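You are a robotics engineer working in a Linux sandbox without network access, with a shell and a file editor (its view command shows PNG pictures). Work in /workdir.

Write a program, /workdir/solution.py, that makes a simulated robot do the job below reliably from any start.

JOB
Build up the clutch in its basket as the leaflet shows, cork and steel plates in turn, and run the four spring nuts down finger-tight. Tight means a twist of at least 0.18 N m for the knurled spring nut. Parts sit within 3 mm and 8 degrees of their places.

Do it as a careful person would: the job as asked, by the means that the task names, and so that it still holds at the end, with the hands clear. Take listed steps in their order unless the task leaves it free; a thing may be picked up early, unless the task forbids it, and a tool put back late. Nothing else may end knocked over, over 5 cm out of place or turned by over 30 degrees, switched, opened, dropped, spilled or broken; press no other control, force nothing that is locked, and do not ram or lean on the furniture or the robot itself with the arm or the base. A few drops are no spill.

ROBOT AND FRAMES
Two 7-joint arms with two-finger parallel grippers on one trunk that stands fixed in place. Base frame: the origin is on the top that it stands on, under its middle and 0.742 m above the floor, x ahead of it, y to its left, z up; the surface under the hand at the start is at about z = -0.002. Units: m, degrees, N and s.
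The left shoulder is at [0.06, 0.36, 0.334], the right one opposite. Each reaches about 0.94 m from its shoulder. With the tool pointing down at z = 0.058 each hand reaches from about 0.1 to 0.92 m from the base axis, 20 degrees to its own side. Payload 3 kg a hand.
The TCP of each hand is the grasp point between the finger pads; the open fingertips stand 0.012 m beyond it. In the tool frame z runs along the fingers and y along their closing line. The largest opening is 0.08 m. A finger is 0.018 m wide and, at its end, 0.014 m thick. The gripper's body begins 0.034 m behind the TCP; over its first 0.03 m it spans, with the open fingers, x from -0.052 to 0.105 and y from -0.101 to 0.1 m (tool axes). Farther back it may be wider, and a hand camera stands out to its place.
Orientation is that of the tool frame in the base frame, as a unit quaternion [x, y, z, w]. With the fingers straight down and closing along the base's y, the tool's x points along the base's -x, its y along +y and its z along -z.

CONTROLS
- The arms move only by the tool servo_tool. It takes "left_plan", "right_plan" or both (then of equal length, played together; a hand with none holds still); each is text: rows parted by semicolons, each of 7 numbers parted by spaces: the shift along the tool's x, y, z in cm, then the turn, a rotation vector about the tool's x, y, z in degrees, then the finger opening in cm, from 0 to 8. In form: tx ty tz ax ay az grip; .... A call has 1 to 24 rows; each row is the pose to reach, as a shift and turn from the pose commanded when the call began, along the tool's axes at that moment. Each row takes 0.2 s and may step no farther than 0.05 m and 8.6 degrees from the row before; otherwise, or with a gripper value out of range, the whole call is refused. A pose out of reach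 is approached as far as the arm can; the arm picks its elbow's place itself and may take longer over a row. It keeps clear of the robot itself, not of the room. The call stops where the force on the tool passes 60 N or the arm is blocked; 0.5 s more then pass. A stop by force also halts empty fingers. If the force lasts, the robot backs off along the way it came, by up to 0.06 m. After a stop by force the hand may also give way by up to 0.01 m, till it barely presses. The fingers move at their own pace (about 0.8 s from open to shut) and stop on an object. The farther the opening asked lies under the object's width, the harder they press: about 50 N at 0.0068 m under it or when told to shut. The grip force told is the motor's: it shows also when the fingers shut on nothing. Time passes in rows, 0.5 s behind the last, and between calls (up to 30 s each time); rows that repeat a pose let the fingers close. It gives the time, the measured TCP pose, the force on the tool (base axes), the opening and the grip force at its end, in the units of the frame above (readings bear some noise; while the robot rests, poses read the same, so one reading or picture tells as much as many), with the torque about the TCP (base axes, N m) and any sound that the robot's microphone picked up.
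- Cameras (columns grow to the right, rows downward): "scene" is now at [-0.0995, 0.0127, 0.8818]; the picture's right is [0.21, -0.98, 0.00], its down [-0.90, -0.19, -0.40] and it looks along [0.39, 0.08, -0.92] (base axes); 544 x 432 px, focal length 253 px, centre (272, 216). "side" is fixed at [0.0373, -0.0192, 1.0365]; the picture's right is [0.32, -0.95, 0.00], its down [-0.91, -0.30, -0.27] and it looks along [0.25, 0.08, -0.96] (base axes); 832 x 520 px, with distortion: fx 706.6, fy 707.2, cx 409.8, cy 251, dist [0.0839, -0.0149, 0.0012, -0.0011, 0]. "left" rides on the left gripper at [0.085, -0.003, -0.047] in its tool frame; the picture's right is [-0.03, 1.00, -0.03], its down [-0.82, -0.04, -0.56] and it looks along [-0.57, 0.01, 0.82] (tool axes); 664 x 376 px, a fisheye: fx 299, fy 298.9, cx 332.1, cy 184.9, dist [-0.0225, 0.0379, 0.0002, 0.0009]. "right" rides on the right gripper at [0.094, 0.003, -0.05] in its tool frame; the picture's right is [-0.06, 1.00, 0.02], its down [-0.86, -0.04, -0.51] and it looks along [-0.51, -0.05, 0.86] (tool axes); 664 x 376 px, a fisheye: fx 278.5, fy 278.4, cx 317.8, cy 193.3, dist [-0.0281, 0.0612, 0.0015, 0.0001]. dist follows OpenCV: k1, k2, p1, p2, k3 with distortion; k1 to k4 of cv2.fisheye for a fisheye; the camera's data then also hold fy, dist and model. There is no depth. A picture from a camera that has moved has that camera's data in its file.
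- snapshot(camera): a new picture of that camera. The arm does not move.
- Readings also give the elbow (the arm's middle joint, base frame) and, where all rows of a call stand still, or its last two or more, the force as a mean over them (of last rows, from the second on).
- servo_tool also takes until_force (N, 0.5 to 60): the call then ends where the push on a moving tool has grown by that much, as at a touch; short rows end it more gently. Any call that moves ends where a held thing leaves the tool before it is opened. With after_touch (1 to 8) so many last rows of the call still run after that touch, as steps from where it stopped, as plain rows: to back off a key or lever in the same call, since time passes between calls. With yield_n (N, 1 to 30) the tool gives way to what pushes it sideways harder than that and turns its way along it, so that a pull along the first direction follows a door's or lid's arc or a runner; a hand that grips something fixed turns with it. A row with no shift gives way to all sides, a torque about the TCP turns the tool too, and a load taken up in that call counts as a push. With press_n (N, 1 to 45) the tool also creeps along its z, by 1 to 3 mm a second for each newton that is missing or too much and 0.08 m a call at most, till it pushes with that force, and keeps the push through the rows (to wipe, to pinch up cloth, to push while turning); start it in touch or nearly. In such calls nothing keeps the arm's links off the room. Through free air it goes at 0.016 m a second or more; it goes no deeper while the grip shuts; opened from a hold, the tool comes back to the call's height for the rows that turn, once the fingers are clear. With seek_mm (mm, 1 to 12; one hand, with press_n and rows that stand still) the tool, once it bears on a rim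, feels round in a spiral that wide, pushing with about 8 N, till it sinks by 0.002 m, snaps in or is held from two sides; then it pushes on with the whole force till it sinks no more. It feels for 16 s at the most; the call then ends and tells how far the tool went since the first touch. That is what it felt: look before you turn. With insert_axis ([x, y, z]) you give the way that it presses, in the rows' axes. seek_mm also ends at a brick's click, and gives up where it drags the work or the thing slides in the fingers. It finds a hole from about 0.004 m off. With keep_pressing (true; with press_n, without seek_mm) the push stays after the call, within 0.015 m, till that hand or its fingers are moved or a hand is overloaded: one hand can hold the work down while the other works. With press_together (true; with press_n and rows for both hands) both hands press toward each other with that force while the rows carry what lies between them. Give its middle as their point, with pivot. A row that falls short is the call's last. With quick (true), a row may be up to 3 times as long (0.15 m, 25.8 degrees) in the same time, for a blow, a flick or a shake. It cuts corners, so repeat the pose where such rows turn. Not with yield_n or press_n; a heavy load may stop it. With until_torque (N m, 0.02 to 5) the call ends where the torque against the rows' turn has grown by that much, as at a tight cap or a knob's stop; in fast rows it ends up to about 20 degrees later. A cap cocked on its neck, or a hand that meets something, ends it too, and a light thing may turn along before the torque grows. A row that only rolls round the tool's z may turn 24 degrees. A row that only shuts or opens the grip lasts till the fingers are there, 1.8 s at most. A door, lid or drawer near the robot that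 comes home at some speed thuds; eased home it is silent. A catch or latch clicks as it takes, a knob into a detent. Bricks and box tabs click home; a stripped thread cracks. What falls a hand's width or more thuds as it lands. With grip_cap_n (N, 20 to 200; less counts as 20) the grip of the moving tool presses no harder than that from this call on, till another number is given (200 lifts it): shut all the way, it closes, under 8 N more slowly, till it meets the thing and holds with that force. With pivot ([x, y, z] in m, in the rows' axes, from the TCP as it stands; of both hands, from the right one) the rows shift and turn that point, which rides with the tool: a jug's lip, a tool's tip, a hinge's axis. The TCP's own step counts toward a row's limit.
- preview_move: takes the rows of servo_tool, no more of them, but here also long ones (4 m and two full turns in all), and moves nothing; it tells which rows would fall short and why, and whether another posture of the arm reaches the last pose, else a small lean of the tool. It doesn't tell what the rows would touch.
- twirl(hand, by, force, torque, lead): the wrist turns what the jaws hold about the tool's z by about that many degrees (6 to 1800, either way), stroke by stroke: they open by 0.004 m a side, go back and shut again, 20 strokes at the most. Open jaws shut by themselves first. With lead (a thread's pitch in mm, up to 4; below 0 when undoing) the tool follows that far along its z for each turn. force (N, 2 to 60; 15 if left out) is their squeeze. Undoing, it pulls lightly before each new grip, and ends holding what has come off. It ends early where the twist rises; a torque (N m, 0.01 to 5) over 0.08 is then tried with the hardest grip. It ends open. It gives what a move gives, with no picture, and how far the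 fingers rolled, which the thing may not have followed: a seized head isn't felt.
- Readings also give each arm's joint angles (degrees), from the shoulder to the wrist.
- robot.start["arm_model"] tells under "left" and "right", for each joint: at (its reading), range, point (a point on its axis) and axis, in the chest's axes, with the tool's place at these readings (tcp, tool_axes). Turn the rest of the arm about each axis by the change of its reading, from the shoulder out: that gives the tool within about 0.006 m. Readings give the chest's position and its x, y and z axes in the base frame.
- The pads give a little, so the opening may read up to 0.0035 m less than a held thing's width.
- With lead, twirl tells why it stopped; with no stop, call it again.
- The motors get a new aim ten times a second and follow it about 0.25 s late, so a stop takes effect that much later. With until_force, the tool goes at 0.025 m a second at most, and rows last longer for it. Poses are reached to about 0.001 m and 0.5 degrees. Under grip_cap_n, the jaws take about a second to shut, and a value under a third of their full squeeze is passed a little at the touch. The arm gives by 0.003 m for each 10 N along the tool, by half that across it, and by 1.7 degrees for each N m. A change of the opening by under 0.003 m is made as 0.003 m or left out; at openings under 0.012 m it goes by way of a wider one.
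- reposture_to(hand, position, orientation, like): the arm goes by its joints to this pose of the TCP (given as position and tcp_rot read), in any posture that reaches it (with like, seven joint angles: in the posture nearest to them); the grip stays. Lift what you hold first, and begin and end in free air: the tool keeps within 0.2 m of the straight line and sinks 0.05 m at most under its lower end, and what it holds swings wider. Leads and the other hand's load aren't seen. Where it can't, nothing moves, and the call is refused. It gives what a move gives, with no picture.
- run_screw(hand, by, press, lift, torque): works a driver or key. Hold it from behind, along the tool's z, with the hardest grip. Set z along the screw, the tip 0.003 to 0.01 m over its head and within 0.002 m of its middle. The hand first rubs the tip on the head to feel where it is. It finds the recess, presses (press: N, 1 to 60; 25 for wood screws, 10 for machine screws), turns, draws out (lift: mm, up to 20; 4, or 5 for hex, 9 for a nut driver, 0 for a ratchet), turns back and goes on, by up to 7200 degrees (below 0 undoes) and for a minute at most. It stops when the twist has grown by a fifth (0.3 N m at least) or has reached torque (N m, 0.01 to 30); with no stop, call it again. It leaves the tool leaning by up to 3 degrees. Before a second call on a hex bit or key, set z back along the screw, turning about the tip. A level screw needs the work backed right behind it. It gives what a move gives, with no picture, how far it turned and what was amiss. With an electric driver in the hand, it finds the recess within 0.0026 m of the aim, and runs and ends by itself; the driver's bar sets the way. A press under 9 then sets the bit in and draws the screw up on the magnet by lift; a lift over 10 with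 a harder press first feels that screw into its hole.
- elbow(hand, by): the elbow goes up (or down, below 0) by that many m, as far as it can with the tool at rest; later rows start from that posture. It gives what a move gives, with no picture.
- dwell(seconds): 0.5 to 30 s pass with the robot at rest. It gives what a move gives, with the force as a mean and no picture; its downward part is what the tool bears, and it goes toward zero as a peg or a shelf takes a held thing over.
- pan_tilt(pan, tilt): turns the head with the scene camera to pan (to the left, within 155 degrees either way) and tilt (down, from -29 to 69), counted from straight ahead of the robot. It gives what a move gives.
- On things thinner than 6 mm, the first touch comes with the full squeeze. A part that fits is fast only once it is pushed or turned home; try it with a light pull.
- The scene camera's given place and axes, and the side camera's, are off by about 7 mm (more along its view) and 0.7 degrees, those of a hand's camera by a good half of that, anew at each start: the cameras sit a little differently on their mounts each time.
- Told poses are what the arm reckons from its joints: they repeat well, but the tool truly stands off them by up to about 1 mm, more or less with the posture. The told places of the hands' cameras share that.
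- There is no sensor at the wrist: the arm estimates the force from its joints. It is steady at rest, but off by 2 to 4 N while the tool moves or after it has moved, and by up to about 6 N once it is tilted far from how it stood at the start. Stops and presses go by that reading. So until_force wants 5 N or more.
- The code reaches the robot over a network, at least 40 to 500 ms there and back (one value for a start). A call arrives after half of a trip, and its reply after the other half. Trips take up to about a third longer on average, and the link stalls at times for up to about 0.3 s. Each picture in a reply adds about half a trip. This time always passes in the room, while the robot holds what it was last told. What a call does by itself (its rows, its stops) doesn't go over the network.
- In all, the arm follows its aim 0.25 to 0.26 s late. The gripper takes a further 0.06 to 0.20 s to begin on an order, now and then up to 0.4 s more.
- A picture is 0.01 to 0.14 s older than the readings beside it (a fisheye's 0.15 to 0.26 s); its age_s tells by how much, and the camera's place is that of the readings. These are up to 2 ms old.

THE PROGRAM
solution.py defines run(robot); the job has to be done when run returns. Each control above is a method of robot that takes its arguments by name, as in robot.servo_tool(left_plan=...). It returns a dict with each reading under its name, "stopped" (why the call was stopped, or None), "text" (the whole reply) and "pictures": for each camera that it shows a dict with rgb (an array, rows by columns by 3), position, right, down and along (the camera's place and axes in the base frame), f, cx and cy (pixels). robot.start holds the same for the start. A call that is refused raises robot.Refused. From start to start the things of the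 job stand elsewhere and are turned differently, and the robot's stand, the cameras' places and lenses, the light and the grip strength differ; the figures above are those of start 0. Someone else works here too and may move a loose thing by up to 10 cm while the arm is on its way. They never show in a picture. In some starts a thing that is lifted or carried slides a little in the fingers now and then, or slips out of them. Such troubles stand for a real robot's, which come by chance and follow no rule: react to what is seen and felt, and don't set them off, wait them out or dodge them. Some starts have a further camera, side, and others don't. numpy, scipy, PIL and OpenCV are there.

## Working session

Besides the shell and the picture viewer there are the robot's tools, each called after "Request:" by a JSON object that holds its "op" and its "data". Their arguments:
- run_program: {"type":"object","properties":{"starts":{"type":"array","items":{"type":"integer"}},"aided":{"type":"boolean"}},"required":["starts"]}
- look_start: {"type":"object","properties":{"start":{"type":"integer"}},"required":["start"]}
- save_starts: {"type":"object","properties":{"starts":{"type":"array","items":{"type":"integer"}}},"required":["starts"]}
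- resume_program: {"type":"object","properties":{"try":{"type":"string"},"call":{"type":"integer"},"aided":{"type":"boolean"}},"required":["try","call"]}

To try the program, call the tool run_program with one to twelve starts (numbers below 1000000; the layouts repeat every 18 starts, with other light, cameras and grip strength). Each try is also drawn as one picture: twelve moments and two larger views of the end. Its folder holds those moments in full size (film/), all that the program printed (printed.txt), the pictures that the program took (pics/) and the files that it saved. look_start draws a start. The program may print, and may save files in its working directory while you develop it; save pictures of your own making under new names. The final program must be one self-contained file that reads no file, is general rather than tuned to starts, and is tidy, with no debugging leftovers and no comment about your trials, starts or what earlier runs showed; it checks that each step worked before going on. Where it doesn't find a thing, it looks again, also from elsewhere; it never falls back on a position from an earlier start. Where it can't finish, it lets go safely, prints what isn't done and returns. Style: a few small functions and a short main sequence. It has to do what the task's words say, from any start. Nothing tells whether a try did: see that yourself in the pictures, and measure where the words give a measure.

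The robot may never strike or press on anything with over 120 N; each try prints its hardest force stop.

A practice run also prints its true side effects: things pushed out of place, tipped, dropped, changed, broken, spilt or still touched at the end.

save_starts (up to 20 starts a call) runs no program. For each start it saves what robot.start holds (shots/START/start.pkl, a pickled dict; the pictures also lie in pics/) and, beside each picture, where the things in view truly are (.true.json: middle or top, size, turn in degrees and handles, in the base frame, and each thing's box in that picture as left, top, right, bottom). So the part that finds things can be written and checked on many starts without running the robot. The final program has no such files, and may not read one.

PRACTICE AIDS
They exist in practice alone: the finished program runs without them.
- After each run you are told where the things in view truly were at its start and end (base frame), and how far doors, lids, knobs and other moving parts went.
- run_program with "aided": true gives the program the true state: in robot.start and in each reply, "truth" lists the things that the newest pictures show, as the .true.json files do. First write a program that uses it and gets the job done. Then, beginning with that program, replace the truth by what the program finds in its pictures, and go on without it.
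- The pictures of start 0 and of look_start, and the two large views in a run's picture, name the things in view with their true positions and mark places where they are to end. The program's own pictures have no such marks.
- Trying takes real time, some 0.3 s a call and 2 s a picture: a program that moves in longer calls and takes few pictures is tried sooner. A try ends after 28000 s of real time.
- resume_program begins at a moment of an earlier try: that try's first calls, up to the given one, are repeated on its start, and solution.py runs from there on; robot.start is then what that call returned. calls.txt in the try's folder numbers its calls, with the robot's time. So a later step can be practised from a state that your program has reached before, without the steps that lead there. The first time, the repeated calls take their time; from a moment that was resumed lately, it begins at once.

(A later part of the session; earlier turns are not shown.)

```bash
cd /workdir; cat src/50_arm.py src/60_bench.py
```

```text
# ---------------------------------------------------------------- arms

TIP = 12.0
WIDE_OPEN = 80.0
MAST, OPEN_GROUND = np.array([20.0, 0.0, 0.0]), np.array([320.0, 0.0, 0.0])
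HAND_BODY = np.concatenate([grid(np.linspace(-30, 30, 7), np.linspace(-101, 101, 21), [-34]),
                            grid([-52, -41], np.linspace(-40, 40, 9), [-56]),
                            grid(np.linspace(40, 103, 8), np.linspace(-20, 20, 5), [-42]),
                            circle(55, -110, 8)[0], circle(55, -290, 8)[0]])


def hand_points(opening, closed):
    """The underside of the hand, with the room that its fingers sweep as they close."""
    fingers = [grid([-9, -3, 3, 9], np.linspace(closed / 2, opening / 2 + 14, 6), [TIP]),
               grid([-9, 9], [opening / 2 + 17], [-6]), grid([-9, 9], [opening / 2 + 28], [-20])]
    return np.concatenate([HAND_BODY, *fingers, *[finger * [1, -1, 1] for finger in fingers]])


def lifted(pose, z):
    return replace(pose, p=at_height(pose.p, max(z, pose.p[2])))


class OutOfReach(Trouble):
    """The arm fell short of a pose."""


class Arm:
    def __init__(self, robot, side):
        self.robot, self.side = robot, side
        self.sign = 1 if side == "left" else -1
        self.shoulder = np.array([60.0, 360.0 * self.sign, 0.0])
        self.posts = np.array([self.shoulder, self.shoulder * [1, -1, 1], MAST])
        self.rest = Pose(np.array([380.0, 275.0 * self.sign, 630.0]), downward(-45 * self.sign))
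        self.grip = WIDE_OPEN
        self.optics = self.basket = self.load = self.taken_at = self.let_go = None
        self.call(lambda: robot.start)

    def call(self, control, **arguments):
        """Uses a control that moves the arm; gives the reason if it stopped early."""
        try:
            reply = control(**arguments)
        except self.robot.Refused as refusal:
            raise OutOfReach(str(refusal)) from refusal
        self.aim = self.pose = Pose(np.array(reply[f"{self.side}_position"]) * 1000,
                                    Rotation.from_quat(reply[f"{self.side}_tcp_rot"]).as_matrix())
        self.opening = reply[f"{self.side}_grip_width"] * 1000
        self.joints = np.array(reply[f"{self.side}_joint angles"])
        return reply.get("stopped")

    def plan(self, poses):
        rows, angles = [], np.zeros(3)
        for step in (self.aim.inverse() @ pose for pose in poses):
            short = turn_of(step.R)
            angles = min(short, short - 360 * unit(short), key=lambda way: np.linalg.norm(way - angles))
            rows.append((*step.p / 10, *angles, self.grip / 10))
        return {f"{self.side}_plan": "; ".join(" ".join(f"{value:.4f}" for value in row) for row in rows)}

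    def play(self, poses, **options):
        """Runs through the poses; gives the reason if the robot stopped on the way.

        Rows count from the commanded pose, which is not told, so aim keeps an estimate of it.
        """
        for first in range(0, len(poses), 24):
            *_, meant = batch = poses[first:first + 24]
            stopped = self.call(self.robot.servo_tool, **self.plan(batch), **options)
            if self.load and (self.opening < 3 or "left the tool" in str(stopped)):
                self.let_go, self.load = self.carried, None
                raise Trouble(f"the {self.let_go.kind.name} slipped out")
            if stopped or not self.is_at(meant):
                return stopped
            self.aim = Pose(meant.p + 0.35 * (self.pose.p - meant.p), meant.R @ turn(*0.35 * turn_of(meant.R.T @ self.pose.R)))
        return None

    def is_at(self, goal):
        return np.linalg.norm(self.pose.p - goal.p) < 5 and angle_between(self.pose, goal) < 2.5

    def twist(self, pose):
        """How far the wrist is rolled from the middle of its range."""
        return wrap(pose.heading - azimuth(pose.p - self.shoulder) + 45 * self.sign)

    def strain(self, pose):
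        """How awkward a pose is for this arm."""
        own, other, mast = apart(pose([0, 0, -210]), self.posts)
        return max(0, 315 - own, own - 755, 215 - other, 140 - mast) ** 2 / 70 + own / 300 + (self.twist(pose) / 110) ** 6

    def in_open(self, pose):
        """The pose drawn toward the middle of the bench until the hand has room to turn."""
        places = np.linspace(pose.p, at_height(OPEN_GROUND, pose.p[2]), 30)
        return replace(pose, p=next(p for p in places if all(apart(p, self.posts) > (305, 270, 190))))

    def route(self, start, goal):
        """Poses up to the goal that keep off the arm's own base and within the wrist's range."""
        ends = start, goal
        headings = [azimuth(e.p - self.shoulder) - 45 * self.sign + self.twist(e) for e in ends]
        leans = [turn_of(downward(h).T @ e.R) for h, e in zip(headings, ends)]
        nearest = min(320, *[apart(e.p, self.shoulder) for e in ends])
        swing = np.hypot(np.ptp(headings), np.linalg.norm(leans[1] - leans[0]))
        count = int(max(np.linalg.norm(goal.p - start.p) / (18 if self.load else 28), swing / 7)) + 2
        poses = []
        for p, heading, lean in zip(*[np.linspace(*pair, count)[1:] for pair in ([start.p, goal.p], headings, leans)]):
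            push = max(0, nearest - apart(p, self.shoulder)) * toward(azimuth(p - self.shoulder))
            poses.append(Pose(p + push, downward(heading) @ turn(*lean)))
        return poses

    def detour(self, start, goal):
        """A route that does its turning in the open."""
        stops = start, self.in_open(start), self.in_open(goal), goal
        return [pose for leg in itertools.pairwise(stops) for pose in self.route(*leg)]

    def manages(self, poses):
        return "fall short" not in self.robot.preview_move(**self.plan(poses))["text"]

    def follow(self, poses, **options):
        stopped = self.play(poses, **options)
        if stopped:
            raise Trouble(stopped)
        if not self.is_at(poses[-1]):
            raise OutOfReach(f"the {self.side} hand fell short")

    def go(self, goal, **options):
        self.follow(self.route(self.aim, goal), **options)

    def swing(self, goal, slack=30):
        """A move high above the bench that ends with the elbow upright; over many moves it wanders off."""
        self.play(self.route(self.aim, lifted(self.aim, min(goal.p[2], 190))))
        self.play(self.detour(self.aim, goal))
        if not self.is_at(goal) or abs(self.joints[2]) > slack:
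            self.reposture(goal, [-self.sign * azimuth(goal.p - self.shoulder), 0, 0, 130, 0, 50, self.sign * self.twist(goal) - 45])

    def reposture(self, goal, like):
        self.call(self.robot.reposture_to, hand=self.side, position=(goal.p / 1000).tolist(),
                  orientation=Rotation.from_matrix(goal.R).as_quat().tolist(), like=[float(angle) for angle in like])

    def settle(self, goal):
        """Reaches a pose gently, and as finely as the arm's steps of a millimetre allow."""
        self.go(goal, until_force=12)
        for allowed in (0.4, 0.5, 0.6, 0.7):
            if abs(self.pose.p - goal.p).max() < allowed:
                break
            self.play([goal])

    def feel(self, goal):
        """Creeps to a pose nearby or until it touches; gives how far short of it the hand stays."""
        count = int(np.clip(np.linalg.norm(goal.p - self.aim.p) / 1.5, 1, 24))
        self.play([replace(self.aim, p=p) for p in np.linspace(self.aim.p, goal.p, count + 1)[1:]], until_force=7)
        return np.linalg.norm(goal.p - self.pose.p)

    def unwind(self):
        """Rolls the wrist back to the middle of its range."""
        self.play([self.aim.spun(angle) for angle in np.linspace(0, self.sign * (self.joints[6] + 45), 24)])

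    def rise(self, z):
        if self.aim.p[2] < z - 2:
            self.go(lifted(self.aim, z))

    def jaws(self, opening, **options):
        self.grip = float(np.clip(opening, 0, WIDE_OPEN))
        self.play([self.aim] * 2, **options)

    def grasp(self, part, width):
        """Shuts the jaws on a part and checks that they hold it."""
        self.jaws(0, grip_cap_n=30 if part.kind is SPRING else 200)
        if not -4 < self.opening - width < 2.5:
            self.jaws(width + 8)
            raise Trouble(f"the jaws missed the {part.kind.name}")
        self.load, self.taken_at = Part(part.kind, self.pose.inverse() @ part.pose), self.pose

    def release(self):
        self.let_go, self.load = self.carried, None
        self.jaws(self.opening + 8)

    @property
    def carried(self):
        """The load in the base frame."""
        return Part(self.load.kind, self.pose @ self.load.pose)

    def look(self):
        view = View(self.robot.snapshot(camera=self.side)["pictures"][self.side], self.pose, self.opening)
        return view.correct(*self.optics) if self.optics else view


# ---------------------------------------------------------------- the bench

# Places and hand angles (x, y, z, heading, pitch) from which the left arm overlooks the bench.
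TOUR = [(380, 320, 250, 0, 22), (340, 200, 220, 70, 10), (300, 80, 250, 0, 15), (330, 30, 200, -150, 5),
        (300, 0, 220, -90, 0), (280, -200, 220, -90, 10), (330, 30, 160, 0, -15), (280, 50, 150, -45, 5),
        (280, 50, 150, 45, 5)]
WIDE_TOUR = [(420, 380, 300, 30, 15), (440, 300, 300, -10, 25), (400, 260, 300, 100, 15), (330, 100, 300, 150, 10),
             (300, 40, 240, -165, 15), (330, 0, 300, -130, 10), (380, -150, 300, -70, 15), (420, -60, 260, -20, 10),
             (400, 100, 200, 0, 10)]


class Bench:
    """What is known of the work place, and how the arms get around in it."""

    def __init__(self, robot):
        self.arms = [Arm(robot, "left"), Arm(robot, "right")]
        self.chart = Chart(*BENCH_AREA, 2)
        self.basket = self.leaflet = self.fixtures = None
        self.parts, self.seated, self.berths, self.shunned = [], [], [], []
        for arm in self.arms:
            arm.rise(400)
            self.park(arm)

    @property
    def clear_height(self):
        return self.basket([0, 0, STUD_TOP])[2] + 40

    @property
    def working(self):
        """The arm that is not parked."""
        return min(self.arms, key=lambda arm: arm.pose.p[2])

    def park(self, arm):
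        if not arm.is_at(arm.rest):
            arm.swing(arm.rest, slack=10)

    def way_over(self, arm, goal):
        """Poses that take the hand over the goal, passing high enough to keep off the leaflet."""
        outline = np.concatenate([HAND_BODY, arm.load.hull()]) if arm.load else HAND_BODY
        for z in self.clear_height + np.array([0, 40, 90, 150]):
            way = arm.detour(lifted(arm.aim, z), lifted(goal, z))
            if all(self.leaflet.gap(pose(outline)).min() > 15 for pose in way):
                break
        return way

    def travel(self, arm, goal):
        """Takes the hand over the goal, if it can go on to the goal from there."""
        self.park(self.other(arm))
        if abs(arm.joints[2]) > 35:
            arm.swing(replace(arm.aim, p=OPEN_GROUND + 230 * UP), slack=10)
        way = self.way_over(arm, goal)
        if not arm.manages([*way[::len(way) // 20 + 1], way[-1], goal]):
            raise OutOfReach("the way is barred")
        arm.rise(way[-1].p[2])
        arm.follow(way)
        if not arm.is_at(lifted(goal, self.clear_height)):
            arm.go(lifted(goal, self.clear_height), until_force=12)

    def other(self, arm):
        return self.arms[arm is self.arms[0]]

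    def tour(self, arm, stops):
        self.park(self.other(arm))
        arm.grip, views = WIDE_OPEN, []
        for x, y, z, heading, pitch in stops:
            arm.swing(Pose(np.array([x, y * arm.sign, z], float), downward(heading * arm.sign, pitch)))
            views.append(arm.look())
        return views

    def explore(self, stops):
        """Calibrates both hand cameras and finds the basket, the leaflet and the loose parts."""
        views, clouds = [], []
        for arm in self.arms:
            arm.optics = None
            taken = self.tour(arm, stops)
            *arm.optics, cloud = calibrate(taken)
            views += [view.correct(*arm.optics) for view in taken]
            clouds.append(cloud)
        self.basket = find_basket(views, np.concatenate(clouds))
        self.leaflet = Leaflet(np.concatenate(clouds), self.basket)
        self.take_stock(views)
        self.berths = [part.pose for part in self.parts if part.kind.marks]
        for arm in self.arms[::-1]:
            arm.basket = fit(self.look_at(arm, self.basket(WALL_TOP * UP), 4), basket_outline, self.basket)[0]

    def survey(self, stops=TOUR):
        """Looks over the whole bench again."""
        views = self.look_at(self.working, self.basket(WALL_TOP * UP), 4)
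        self.take_stock(views + self.tour(self.working, stops) + self.tour(self.other(self.working), stops))

    def take_stock(self, views):
        """Lists the loose parts, also those that have fallen on the basket."""
        basket, self.parts = self.basket, find_plates(views, self.basket)
        for guess in (arm.let_go for arm in self.arms if arm.let_go and arm.let_go.kind.marks):
            stray = find_stray(facing(views, at_height(guess.middle, basket.p[2])), guess, basket)
            if stray.score > FAINT:
                self.parts = [replace(stray, score=SURE)] + [part for part in self.parts if apart(part.middle, stray.middle) > 8]
        plates = list(self.parts)
        if any(part.kind is PLATE for part in self.seated):
            for view, part in itertools.product(views, self.seated[6:]):
                view.hide(part.hull())
            top = Chart(basket.p - 70, basket.p + 70, 2), basket.p[2] + basket.scale * np.arange(50, 86, 5)
            self.parts += [identify(facing(views, spot.middle), spot) for spot in find_spots(facing(views, basket.p, 8), *top, basket.scale)]
        for view in views:
            view.hide(basket(join(circle(37, STUD_TOP, 16), circle(57, WALL_TOP, 16), circle(60, 15, 16))[0]))
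        spots = find_spots(views, self.chart, basket.p[2] + np.arange(6, 27, 5), basket.scale, plates)
        self.parts += [identify(facing(views, spot.middle), spot) for spot in spots if self.leaflet.gap(spot.middle) > 0]
        self.fixtures = fixture_heights(self.chart, views, basket, self.obstacles())

    def obstacles(self):
        return [part for part in self.parts + self.seated if part.score > FAINT]

    def crowding(self, poses, outline):
        """For each pose, how near the outline comes to things on the bench and to the robot's own posts."""
        heights = self.fixtures.copy()
        for part in self.obstacles():
            covered = part.covers(self.chart.xy, 1)
            heights[covered] = np.maximum(heights[covered], part.hull()[:, 2].max())
        points = np.array([pose(outline) for pose in poses])
        cost = 3 * np.maximum(12 - self.leaflet.gap(points).min(1), 0)
        for size, weight in ((1, 4), (3, 1), (5, 0.3), (9, 0.1)):
            depth = ndimage.maximum_filter(heights, size)[self.chart.cells(points)] + 1 - points[..., 2]
            cost += weight * np.sqrt(np.maximum(depth, 0).sum(1))
        for post, room in zip(self.arms[0].posts, (180, 180, 100)):
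            cost += 0.1 * np.maximum(room - apart(points, post).min(1), 0)
        return cost

    def best_arm(self, poses, costs):
        return min(self.arms, key=lambda arm: min(costs + [arm.strain(pose) for pose in poses]) + arm.is_at(arm.rest))

    def approach(self, arm, poses, costs):
        """Brings the hand over the cheapest pose that it can reach; gives that pose's number."""
        costs = costs + [arm.strain(pose) for pose in poses]
        for failed in self.shunned:
            costs += [15 * (apart(pose.p, failed.p) < 12) * (pose.R[:, 1] @ failed.R[:, 1]) ** 8 for pose in poses]
        cameras = np.array([pose([90, 0, -100]) for pose in poses])
        for _ in range(30):
            number = np.argmin(costs)
            try:
                self.travel(arm, poses[number])
                return number
            except OutOfReach:
                costs += 40 * np.exp(-apart(cameras, cameras[number]) / 15)
        raise OutOfReach(f"the {arm.side} hand cannot get there")

    def look_at(self, arm, point, count=3):
        """Views of a point from close by and from different sides."""
        z = max(self.clear_height, point[2] + 70)
        choices = grid(range(0, 360, 20), (10, 70), (-60, 0, 60))
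        poses = [Pose(at_height(point - turn(z=heading) @ (ahead, aside, 0), z), downward(heading)) for heading, ahead, aside in choices]
        bearings = np.array([azimuth(pose([90, 0, 0]) - point) for pose in poses])
        costs, views = self.crowding(poses, HAND_BODY) + abs(choices[:, 1:]).sum(1) / 30, []
        arm.grip = WIDE_OPEN
        for _ in range(count):
            away = abs(wrap(bearings - bearings[self.approach(arm, poses, costs)]))
            views.append(arm.look())
            costs = costs + np.maximum(75 - away, 0) ** 2 / 150 + away / 100
        return views
```

```bash
cd /workdir; cat src/70_handle.py src/80_build.py
```

```text
# ---------------------------------------------------------------- picking up

MEETING_PLACE = np.array([380.0, 0.0, 300.0])
SHARED_AT = {BUTTON: 9.8, SPRING: 10.0, NUT: 5.0}
LEANS = 0, -15, 15, -25, 30, 42


def plate_grips(part):
    """Tool poses that take a part, each with the width between the jaws and a cost."""
    kind, pose = part.kind, part.pose
    for angle, side in itertools.product(np.arange(0, 360, kind.period) + 45 * (kind is PLATE), (-90, 90)):
        tips = pose(np.mean(kind.span) * toward(angle) + kind.level * UP)
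        yield Pose(tips + TIP * pose.R[:, 2], pose.R @ downward(angle + side)), np.ptp(kind.span), 0.0


def standing_grips(part, leans=LEANS):
    """What is upside down is taken by its lower end only, so that the other hand can take it over."""
    kind, upright = part.kind, part.pose.tilt < 45
    tips = part.pose((kind.level if upright else SHARED_AT[kind] - 1) * UP)
    width = 2 * STEM_RADIUS if kind is BUTTON and not upright else np.ptp(kind.span)
    for heading, lean in itertools.product(range(0, 360, 10), leans):
        yield Pose(tips + (TIP + abs(lean) / 20) * UP, downward(heading, lean)), width, 5 * bool(lean) + abs(lean) / 5


def lying_grips(part):
    """The lower end is best; any other grip serves only to move the part into the open."""
    kind, over = part.kind, part.middle + (TIP - 5) * UP
    width = 2 * STEM_RADIUS if kind is BUTTON else np.ptp(kind.span)
    for axis, side in itertools.product(np.outer((1, -1) if kind is SPRING else 1, part.pose.R[:, 2]), (0, 180)):
        lower_end = (SHARED_AT[kind] - 10 - kind.height / 2) * axis
        yield Pose(over + lower_end, downward(azimuth(axis) + side)), width, side / 15
        yield Pose(over + 5 * axis * (kind is BUTTON), downward(azimuth(axis) + side)), np.ptp(kind.span), 12.0
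        yield Pose(over, downward(azimuth(axis) + side + 90)), kind.height, 14.0


def grips(part):
    return plate_grips(part) if part.kind.marks else lying_grips(part) if abs(part.pose.tilt - 90) < 45 else standing_grips(part)


def priced(bench, choices):
    """Grips as arrays of poses, costs with the room that each one needs, and widths."""
    poses, widths, costs = map(np.array, zip(*choices))
    widths = widths * bench.basket.scale
    for width in set(widths):
        costs[widths == width] += bench.crowding(poses[widths == width], hand_points(width + 8, width + 2))
    return poses, costs, widths


def inspect(bench, guess):
    """Looks closely at a listed part with the arm that is to take it; gives the arm and the part."""
    arm = bench.best_arm(*priced(bench, grips(guess))[:2])
    views = bench.look_at(arm, guess.middle)
    return arm, measure_plate(views, guess, lean=min(guess.pose.tilt, 3)) if guess.kind.marks else identify(views, guess)


def locate(bench, kind):
    """Finds a loose part of that kind; looks over the bench again if one has gone or none is left."""
    for stops in (TOUR, WIDE_TOUR, None):
        likely = [part for part in bench.parts if part.kind is kind or not (part.score > SURE or part.kind.marks or kind.marks)]
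        for guess in sorted(likely, key=lambda part: (part.score < SURE, part.score < FAINT, apart(part.middle, bench.basket.p))):
            bench.parts.remove(guess)
            arm, part = inspect(bench, guess)
            if part.score > FAINT and part.kind is kind:
                return arm, part
            if part.score > FAINT:
                bench.parts.append(replace(part, score=2 * SURE))
            elif guess.score > SURE or kind.marks:
                break
        if stops:
            bench.survey(stops)
    raise Trouble(f"no loose {kind.name} is in sight")


def take_hold(bench, arm, part, choices):
    """Shuts the jaws on a part with the best of the grips."""
    poses, costs, widths = priced(bench, choices)
    number = bench.approach(arm, poses, costs)
    goal, arm.grip = poses[number], widths[number] + 8
    back = part.pose.R[:, 2] if part.kind.marks else UP
    bench.shunned.append(goal)
    arm.go(goal.shifted(30 * back), until_force=12)
    if fit([arm.look()], part.kind.outline, part.pose, (1, 1, 0.2), spin=0, reaches=(3, 2))[1] < 0.35:
        raise Trouble(f"the {part.kind.name} has moved")
    arm.settle(goal.shifted(14 * back))
    if arm.feel(arm.aim.shifted(-14 * back)) > 3.5:
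        raise Trouble(f"something is in the way beside the {part.kind.name}")
    arm.grasp(part, widths[number])
    bench.shunned.pop()


def pick(bench, kind):
    """Picks up a part of that kind; gives the arm that holds it."""
    arm, part = locate(bench, kind)
    take_hold(bench, arm, part, grips(part))
    arm.follow([arm.aim.shifted(z * UP) for z in (1, 3, 6, 10, 15, 20, 25)], until_force=15)
    arm.rise(bench.clear_height + max(0, arm.pose.p[2] - arm.carried.hull()[:, 2].min() - 25))
    return arm


def put_down(bench, arm):
    """Puts a plate back on a free place of the racks, and a small part on a free patch of the bench."""
    outline = hand_points(arm.opening + 8, arm.opening)
    if arm.load.kind.marks:
        patch = arm.load.pose(circle(RING_OUT - 5, 3, 48)[0])
        poses = [berth.spun(angle) @ arm.load.pose.inverse() for berth in bench.berths for angle in range(0, 360, 15)
                 if all(apart(berth.p, part.middle) > RING_OUT + part.kind.radius for part in bench.obstacles())]
    else:
        level = Pose(np.zeros(3), arm.taken_at.R)
        part = Part(arm.load.kind, level @ arm.load.pose)
        foot = at_height(part.middle, part.hull()[:, 2].min())
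        patch = level.inverse()(np.concatenate([circle(radius, 3, 24, foot)[0] for radius in range(0, 30, 7)]))
        poses = [Pose(at_height(choice, bench.basket.p[2] - foot[2]), turn(z=choice[2]) @ level.R)
                 for choice in grid(range(170, 480, 15), range(-200, 201, 15), range(0, 360, 90))]
    goal = poses[bench.approach(arm, poses, bench.crowding(poses, np.concatenate([outline, patch])))]
    arm.settle(goal.shifted(14 * UP))
    arm.feel(arm.aim.shifted(-16 * UP))
    arm.release()
    bench.parts.append(arm.let_go)
    arm.rise(bench.clear_height)


def check_load(arm):
    """Measures how the load sits in the fingers."""
    kind = arm.load.kind
    freedom = dict(shift=(3, 3, 1), lean=3, spin=5) if kind.marks else dict(shift=(2, 2, 0.1), spin=0)
    pose, support = fit([arm.look()], kind.outline, arm.carried.pose, **freedom)
    if support < 0.35:
        raise Trouble(f"the {kind.name} has slid in the fingers")
    arm.load.pose = arm.pose.inverse() @ pose


def hand_over(bench, giver):
    """Passes a part held by its lower end to the other hand, which then holds it upright."""
    taker, kind = bench.other(giver), giver.load.kind
    pitch = giver.load.pose.tilt / 2 - 90
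    offer, accept = (Pose(MEETING_PLACE, downward(-90 * arm.sign, pitch)) for arm in (giver, taker))
    waiting = {arm: pose.shifted([0, 90 * arm.sign, 0]) for arm, pose in ((giver, offer), (taker, accept))}
    width = np.ptp(kind.span) * giver.load.pose.scale
    taker.grip = width + 12
    giver.swing(replace(giver.aim, p=waiting[giver].p))
    for arm in (giver, taker):
        arm.go(waiting[arm])
    giver.go(offer)
    check_load(giver)
    accept = replace(accept, p=giver.carried.pose(max(SHARED_AT[kind] + 1, kind.level) * UP) - TIP * accept.R[:, 2])
    taker.go(accept.shifted(-25 * accept.R[:, 2]))
    try:
        taker.settle(accept)
        taker.grasp(giver.carried, width)
        taker.taken_at = Pose(MEETING_PLACE, downward(0))
        giver.release()
    finally:
        taker.go(accept.shifted(-25 * accept.R[:, 2]), until_force=12)
        for arm in (giver, taker):
            arm.go(waiting[arm])
        for arm in (giver, taker):
            arm.go(Pose(waiting[arm].p + [0, 60 * arm.sign, 0], downward(-90 * arm.sign)))
    return taker


def fetch(bench, kind):
    """Gives an arm that holds a part of that kind upright."""
    for _ in range(3):
        arm = pick(bench, kind)
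        if arm.carried.pose.tilt < 45:
            return arm
        held = arm.load.pose
        if held.tilt < 8 or (held.R[0, 2] < -0.9 and held(SHARED_AT[kind] * UP)[0] < -8):
            return hand_over(bench, arm)
        put_down(bench, arm)
    raise Trouble(f"the {kind.name} cannot be turned upright")


def empty_hands(bench):
    for arm in bench.arms:
        arm.rise(bench.clear_height)
    for arm in bench.arms:
        if arm.load:
            put_down(bench, arm)


# ---------------------------------------------------------------- building up

BUTTON_SEAT, SPRING_SEAT, NUT_START, NUT_SEAT = 46.0, 44.5, 69.0, 64.0
TWIST = 0.3
ATTEMPTS = 7


def insert(bench, arm, seat):
    """Lowers the load onto its seat in the basket."""
    kind, seat = arm.load.kind, arm.basket @ seat
    caught, hover = (arm.basket(z * UP)[2] for z in (kind.caught, STUD_TOP + 5))
    seats = [seat.spun(angle) for angle in np.arange(0, 360, kind.period)]
    poses = [lifted(spun, caught) @ arm.load.pose.inverse() for spun in seats]
    seat = seats[bench.approach(arm, poses, bench.crowding(poses, hand_points(arm.opening + 8, arm.opening + 8)))]
    for _ in range(3):
        check_load(arm)
        arm.settle(lifted(seat, hover) @ arm.load.pose.inverse())
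        arm.feel(arm.aim.shifted((seat.p[2] - 1 - hover) * UP))
        if arm.carried.pose.p[2] > caught:
            arm.play([arm.aim] * 3, press_n=8, seek_mm=3, insert_axis=(-arm.aim.R[2]).tolist())
        if arm.carried.pose.p[2] < caught:
            return
        arm.rise(bench.clear_height)
    raise Trouble(f"the {kind.name} does not go in")


def place(bench, goal):
    arm = fetch(bench, goal.kind)
    insert(bench, arm, goal.pose)
    arm.release()
    arm.rise(bench.clear_height)


def seen_at(bench, goal):
    """Looks at a seat in the basket; gives the part that is on it, if any."""
    kind, seat = goal.kind, bench.working.basket @ goal.pose
    views = bench.look_at(bench.working, at_height(seat.p, bench.basket(WALL_TOP * UP)[2]))
    if kind in (CORK, STEEL):
        part = Part(kind, seat)
        good = (warmth(views, part) > 0.45) == (kind is CORK) and find_stray(views, part, bench.working.basket).score < 7.7
        return part if good else None
    guess = search(views, [Part(kind, seat)], (0, 0, 8)).pose if kind is NUT else seat
    pose, support = fit(views, kind.outline, guess, (2, 2, 2), lean=2 * (kind is PLATE), spin=3, reaches=(3, 2, 2))
    good = support > 0.41 and apart(pose.p, seat.p) < 2.5 and pose.p[2] < seat.p[2] + 2.5 and pose.tilt < 3
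    return Part(kind, pose) if good else None


def tighten(bench, goal):
    """Runs a nut down until the wrist feels the twist."""
    arm, nut = bench.working, seen_at(bench, goal)
    if not nut:
        raise Trouble("the nut is not on its stud")
    take_hold(bench, arm, nut, standing_grips(nut, leans=[0]))
    arm.load = None
    for _ in range(4):
        stopped = arm.call(arm.robot.twirl, hand=arm.side, by=1800, lead=1.0, force=45, torque=TWIST)
        if stopped:
            break
    arm.grip = arm.opening
    arm.rise(bench.clear_height)
    arm.unwind()
    if "torque asked" not in str(stopped) or not seen_at(bench, Part(NUT, Pose(at_height(goal.pose.p, NUT_SEAT)))):
        raise Trouble("the nut does not come tight")


def install(bench, goal):
    """Brings a part onto its seat. After any trouble it looks at how things stand and goes on from there."""
    for attempt in range(ATTEMPTS):
        try:
            empty_hands(bench)
            if not (attempt and seen_at(bench, goal)):
                if attempt:
                    bench.survey()
                place(bench, goal)
                if not seen_at(bench, goal):
                    raise Trouble(f"the {goal.kind.name} is not on its seat")
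            if goal.kind is NUT:
                tighten(bench, goal)
            bench.seated.append(Part(goal.kind, bench.basket @ goal.pose))
            for arm in bench.arms:
                arm.let_go = None
            return
        except Trouble as trouble:
            reason = trouble
    raise reason


def leaflet_order():
    """The parts on their seats, in the basket's frame."""
    stack = CORK, STEEL, CORK, STEEL, CORK, PLATE
    levels = itertools.accumulate((kind.height for kind in stack), initial=HUB_FLOOR)
    goals = [Part(kind, Pose(z * UP, turn(z=15 * (kind is STEEL)))) for kind, z in zip(stack, levels)]
    goals.append(Part(BUTTON, Pose(BUTTON_SEAT * UP)))
    for kind, z in (SPRING, SPRING_SEAT), (NUT, NUT_START):
        goals += [Part(kind, Pose(POST_CIRCLE * toward(angle) + z * UP)) for angle in (0, 180, 90, 270)]
    return goals


def run(robot):
    bench, goals = Bench(robot), leaflet_order()
    try:
        bench.explore(TOUR)
        for goal in goals:
            install(bench, goal)
    except Trouble as trouble:
        print(f"Stopped: {trouble}. Not done: {', '.join(goal.kind.name for goal in goals[len(bench.seated):])}.")
        empty_hands(bench)
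    for arm in bench.arms:
        bench.park(arm)
```

```bash
cd /workdir; cat dev/build.sh dev/spy.py dev/test8.py dev/sm.sh dev/lg.sh; cat dev/data.py dev/t19.py dev/t12.py
```

```text
#!/bin/sh
cd /workdir; cat src/*.py > dev/sol.py; cat dev/sol.py $@ > solution.py

# ---- dev only
import pickle,time,traceback
np.set_printoptions(precision=2,suppress=True,linewidth=200)
def log(*a): print(*a,file=open('log.txt','a'))
class Spy:
    def __init__(s,robot): s.robot=robot; s.start=robot.start; s.Refused=robot.Refused; s.n=0; s.pics=0; s.truth=robot.start.get('truth')
    def __getattr__(s,name):
        def call(**k):
            r=getattr(s.robot,name)(**k); s.n+=1; s.last=r
            if r.get('truth'): s.truth=r['truth']
            side=k.get('hand') or ('left' if 'left_plan' in k else 'right')
            o={a:b for a,b in k.items() if 'plan' not in a and a not in ('hand','position','orientation','like')}
            if name=='snapshot': s.pics+=1; log(f'  #{s.n} pic {s.pics}',k['camera'])
            elif side+'_position' in r and name!='preview_move':
                P=Pose(np.array(r[side+'_position'])*1000,Rotation.from_quat(r[side+'_tcp_rot']).as_matrix())
                log(f'  #{s.n} t{r["time"]:.0f}',name[:5],side[0],o or '',P.p,'h%.1f'%wrap(P.heading),turn_of(downward(P.heading).T@P.R)[:2],'F',r[side+'_ft_force'],'Mz',r[side+'_moment'][2],'w%.1f'%(r[side+'_grip_width']*1000),r[side+'_grip_force'],np.round(r[side+'_joint angles']).astype(int),(r.get('stopped') or '').split('): ')[-1][:160].split('; the comm')[0],[l for l in r['text'].split('\n') if 'sound' in l or 'heard' in l] or '')
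                if name=='twirl' or 'seek_mm' in k: log('     ',{a:b for a,b in r.items() if not a.startswith(('left','right','chest','head','text','truth','pictures'))}, [l for l in r['text'].split('\n') if not l.startswith(('left','right','chest','head','time'))])
            else: log(f'  #{s.n}',name,r['text'][:200])
            return r
        return call
_look=Arm.look
def look(s):
    v=_look(s); pickle.dump(dict(rgb=cv2.imencode('.png',v.rgb)[1],free=np.packbits(v.free),tool=(v.tool.p,v.tool.R),told=(v.told.p,v.told.R),eye=(v.eye.p,v.eye.R),opening=v.opening,focal=v.focal,centre=v.centre,lens=v.lens,side=s.side,truth=s.robot.truth,cal=bool(s.optics)),open('v%03d.pkl'%s.robot.pics,'wb')); return v
Arm.look=look
def show(P): return f'{P.p} h{wrap(P.heading):.1f} ax{P.R[:2,2]*57.3} s{P.scale:.3f}'
_follow=Arm.follow
def follow(s,poses,**k):
    try: _follow(s,poses,**k)
    except OutOfReach:
        log('SHORT',s.side,show(poses[-1])); raise
Arm.follow=follow

DROP=0.6
def tr(robot,p,r=25):
    return [(t['name'].split()[-1],np.array(t['centre'])*1000,t['tilt']) for t in robot.truth or [] if np.linalg.norm(np.array(t['centre'])*1000-p)<r]
def P_(part): return f'{part.kind.name.split()[0][:5] if part.kind is not NUT else "nut"} {np.round(part.middle).astype(int)} t{part.pose.tilt:.0f} s{part.score:.1f}'
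def dump(tag,robot,part): pickle.dump((part.kind.name,part.pose.p,part.pose.R,part.pose.scale),open('%s%03d.pkl'%(tag,robot.pics),'wb'))
_fit=fit
def fit(views,outline,pose,*a,**k):
    P,s=_fit(views,outline,pose,*a,**k)
    if len(views)<5 and k.get('lean')!=6: log('   fit',outline.__name__,len(views),P.p-pose.p,turn_of(P.R@pose.R.T),'%.2f'%s)
    return P,s
_check=check_load
def check_load(arm):
    try: _check(arm)
    finally:
        c=arm.carried; log('   HELD',c.kind.name,'pic',arm.robot.pics,show(arm.load.pose),[(n,(p-c.middle)@arm.pose.R,t) for n,p,t in tr(arm.robot,c.middle,15)]); dump('h',arm.robot,c)
_stray=find_stray
def find_stray(views,guess,basket):
    s=_stray(views,guess,basket); log('   STRAY',P_(s),'from',guess.middle); return s
_inspect=inspect
def inspect(b,guess):
    arm,part=_inspect(b,guess); log('   LOOK pic',arm.robot.pics,P_(guess),'->',P_(part),[(n,p-part.middle,t) for n,p,t in tr(arm.robot,part.middle)]); dump('i',arm.robot,guess); return arm,part
_stock=Bench.take_stock
def take_stock(b,views):
    _stock(b,views); r=b.arms[0].robot; log('   STOCK pic',r.pics,len(views),'; '.join(P_(p) for p in b.parts))
Bench.take_stock=take_stock
_explore=Bench.explore
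def explore(b,stops):
    _explore(b,stops); log('basket',show(b.basket),*[show(a.basket) for a in b.arms])
    pickle.dump(dict(B=(b.basket.p,b.basket.R,b.basket.scale),**{a.side:(a.basket.p,a.basket.R,a.basket.scale) for a in b.arms}),open('state.pkl','wb'))
Bench.explore=explore
_seen=seen_at
def seen_at(b,goal):
    s=_seen(b,goal); r=b.arms[0].robot; m=Part(goal.kind,b.basket@goal.pose).middle
    log('   SEAT',len(b.seated),'pic',r.pics,bool(s),[(n,p-m,t) for n,p,t in tr(r,m,2.4 if goal.kind in (CORK,STEEL) else 7)]); return s
_hold=take_hold
def take_hold(b,arm,part,choices):
    _hold(b,arm,part,choices); log('   GRIP',P_(part),'w%.1f'%arm.opening,show(arm.load.pose))
_install=install
def install(b,goal):
    log('=====',len(b.seated),goal.kind.name); b.arms[0].robot.drops=int(rng.random()<DROP)+int(rng.random()<DROP/3); _install(b,goal)
def _init(s,*a):
    Exception.__init__(s,*a)
    if 'barred' not in a[0]: log('TROUBLE',*a); troubles.append(a[0][4:30])
Trouble.__init__=_init
troubles=[]
_insert=insert
def insert(b,arm,seat):
    r=arm.robot
    if r.drops:
        r.drops-=1; seat_=arm.basket@seat; poses=[seat_.spun(a)@arm.load.pose.inverse() for a in np.arange(0,360,arm.load.kind.period)]
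        way=b.way_over(arm,min(poses,key=arm.strain)); b.park(b.other(arm)); arm.rise(way[-1].p[2])
        k=max(3,int(len(way)*rng.random()**.5)); way=way[:k]
        if way[:-3]: arm.follow(way[:-3])
        arm.let_go,load,arm.load=arm.carried,arm.load,None; arm.grip=arm.opening+10; arm.play(way[-3:]); arm.load=load; arm.let_go=arm.carried; arm.load=None
        raise Trouble('the TEST drop')
    _insert(b,arm,seat); log('   IN',show(arm.basket.inverse()@arm.carried.pose))
_run=run
def run(robot):
    global rng
    rng=np.random.default_rng(int(abs(robot.start['left_position'][0])*1e4)+int(robot.start['pictures']['left']['f']*100))
    robot=Spy(robot)
    try: _run(robot)
    except Exception: log(traceback.format_exc()); print('CRASHED')
    log('END'); print(len(troubles),'troubles')
#!/bin/sh
# summary of a step: sm.sh run step [width] [lines]
awk "/^===== /{f=(\$2==$2)} f" /workdir/runs/$1/log.txt | grep "=====\|TROUBLE\|SEAT\|STRAY\|LOOK\|GRIP\|HELD\| IN \|SHORT\|Error" | sed -e 's/array//g' -e 's/  */ /g' -e "s/[()']//g" -e 's/the force on the tool changed by as much.*/TOUCH/' | cut -c1-${3:-130} | head -${4:-25}
#!/bin/sh
grep -v ' pic ' | sed -e "s/{'until_force': \([0-9]*\)}/uf\1/" -e 's/ Mz [-0-9.]*//' -e 's/  */ /g' -e 's/preview_move every row is in reach/pv ok/' -e 's/the force on the tool changed by as much as was asked/TOUCH/' | cut -c1-${1:-200}
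import glob,pickle,re,json,sys
import numpy as np
sys.path.insert(0,'/workdir')
from stats import things
def surveys():
    for f in sorted(glob.glob('/workdir/runs/00[78]_*/survey.pkl')):
        yield int(re.search(r'start(\d+)',f).group(1)), pickle.load(open(f,'rb'))
import cv2
from mont import montage
np.set_printoptions(precision=2,suppress=True,linewidth=170)
def mkviews(D):
    import sol
    return [sol.View(d['pic'],sol.Pose(d['p']*1000,d['R']),d['w']*1000) for d in D]
def calibrated(only=None):
    import sol
    C=pickle.load(open('/workdir/dev/cal.pkl','rb'))
    for n,S in surveys():
        if only and n not in only: continue
        yield n,{s:[v.correct(sol.Pose(*C[n,s][0]),C[n,s][1]) for v in mkviews(D)] for s,D in S.items()},np.concatenate([C[n,s][2] for s in S])
def overlay(view,outline,pose,size=400,pad=1.25,label=None):
    P,T=outline(pose.inverse()(view.eye.p)); uv=view.project(pose(P))
    c=(uv.max(0)+uv.min(0))/2; h=np.ptp(uv,axis=0).max()*pad/2+3; k=size/2/h
    M=np.array([[-k,0,size/2+k*c[0]],[0,-k,size/2+k*c[1]]])
    im=cv2.warpAffine(view.rgb,M,(size,size),flags=cv2.INTER_CUBIC)[:,:,::-1].copy()
    for p,ok in zip(uv@M[:,:2].T+M[:,2],view.sees(uv)): cv2.circle(im,tuple(int(x) for x in np.round(p*8)),9,(0,255,0) if ok else (255,0,255),-1,cv2.LINE_AA,3)
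    if label: cv2.putText(im,label,(3,13),0,.42,(0,0,0),3); cv2.putText(im,label,(3,13),0,.42,(0,255,255),1)
    return im
def loadview(f):
    import sol
    d=pickle.load(open(f,'rb')); v=object.__new__(sol.View)
    v.rgb=cv2.imdecode(d['rgb'],1); v.free=np.unpackbits(d['free'])[:v.rgb.size//3].reshape(v.rgb.shape[:2])
    for k in ('tool','told','eye'): setattr(v,k,sol.Pose(*d[k]))
    for k in ('opening','focal','centre','lens','side','truth','cal'): setattr(v,k,d[k])
    return v
def V(run,k): return loadview('/workdir/runs/%s/v%03d.pkl'%(run,k))
def bench(run,first=1):
    import sol
    views=[V(run,k) for k in range(first,first+18)]; clouds=[]
    for vs in (views[:9],views[9:]):
        *o,c=sol.calibrate(vs); clouds.append(c)
        for v in vs: v.correct(*o)
    b=object.__new__(sol.Bench); b.chart=sol.Chart(*sol.BENCH_AREA,2); cloud=np.concatenate(clouds)
    b.basket=sol.find_basket(views,cloud); b.leaflet=sol.Leaflet(cloud,b.basket); b.take_stock(views); return b,views
def closeups(pattern='01[79]_*'):
    import os
    for d in sorted(glob.glob('/workdir/runs/'+pattern)):
        L=open(d+'/log.txt').read(); run=os.path.basename(d)
        for blk in L.split('===== ')[1:]:
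            m=re.match(r'(.*?) \[(.*?)\] firstpic (\d+)',blk)
            pics=[int(x) for x in re.findall(r' pic (\d+)',blk)]
            yield run,m.group(1),np.array(m.group(2).split(),float),pics
def crop(view,p,half=24,size=200):
    c=view.project(p[None])[0]; h=half*view.focal[0]/np.linalg.norm(p-view.eye.p); k=size/2/h
    return cv2.warpAffine(view.rgb,np.array([[-k,0,size/2+k*c[0]],[0,-k,size/2+k*c[1]]]),(size,size),flags=cv2.INTER_CUBIC)[:,:,::-1].copy()
def seats(pattern='02*'):
    import os,sol
    for d in sorted(glob.glob('/workdir/runs/'+pattern)):
        if not os.path.exists(d+'/state.pkl'): continue
        S={k:sol.Pose(*v) for k,v in pickle.load(open(d+'/state.pkl','rb')).items()}; run=os.path.basename(d)
        for n,k in re.findall(r'SEAT (\d+) pic (\d+)',open(d+'/log.txt').read()):
            vs=[V(run,int(k)-1),V(run,int(k))]
            yield run,int(n),vs,S[vs[0].side]
KN={'cork-':'CORK','tooth':'STEEL','press':'PLATE','brass':'BUTTON','clutc':'SPRING','knurl':'NUT'}
def truths(vs):
    import sol
    T={}
    for v in vs:
        for t in v.truth or []:
            if t['name'][:5] in KN and 'leaflet' not in t['name']: T[t['name'],tuple(t['centre'])]=(getattr(sol,KN[t['name'][:5]]),np.array(t['centre'])*1000,t['tilt'],t['yaw'])
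    return list(T.values())
def seats3(pattern='021*'):
    import os,sol
    for d in sorted(glob.glob('/workdir/runs/'+pattern)):
        if not os.path.exists(d+'/state.pkl'): continue
        S={k:sol.Pose(*v) for k,v in pickle.load(open(d+'/state.pkl','rb')).items()}; run=os.path.basename(d)
        for n,k,ok in re.findall(r'SEAT (\d+) pic (\d+) (\w+)',open(d+'/log.txt').read()):
            yield run,int(n),int(k),ok=='True',S
from data import *
import sys
ims=[]
for a in sys.argv[3:]:
    run,ks,p=a.split(':'); p=np.array(p.split(','),float)
    for k in ks.split(','):
        im=crop(V(run,int(k)),p,float(sys.argv[2]),1600//max(int(sys.argv[1]),4)); cv2.putText(im,run+' '+k,(3,14),0,.45,(0,255,255),1); ims.append(im)
cv2.imwrite('/workdir/v/a.png',montage(ims,int(sys.argv[1])))
from data import *
import sys
ims=[]
for a in sys.argv[2:]:
    run,ks=a.split(':')
    for k in ks.split(','):
        v=V(run,int(k)); im=v.rgb[::-1,::-1,::-1][:,70:-70].copy(); cv2.putText(im,run+' '+k,(3,14),0,.5,(0,255,255),1); ims.append(im)
cv2.imwrite('/workdir/v/a.png',montage(ims,int(sys.argv[1])))
```

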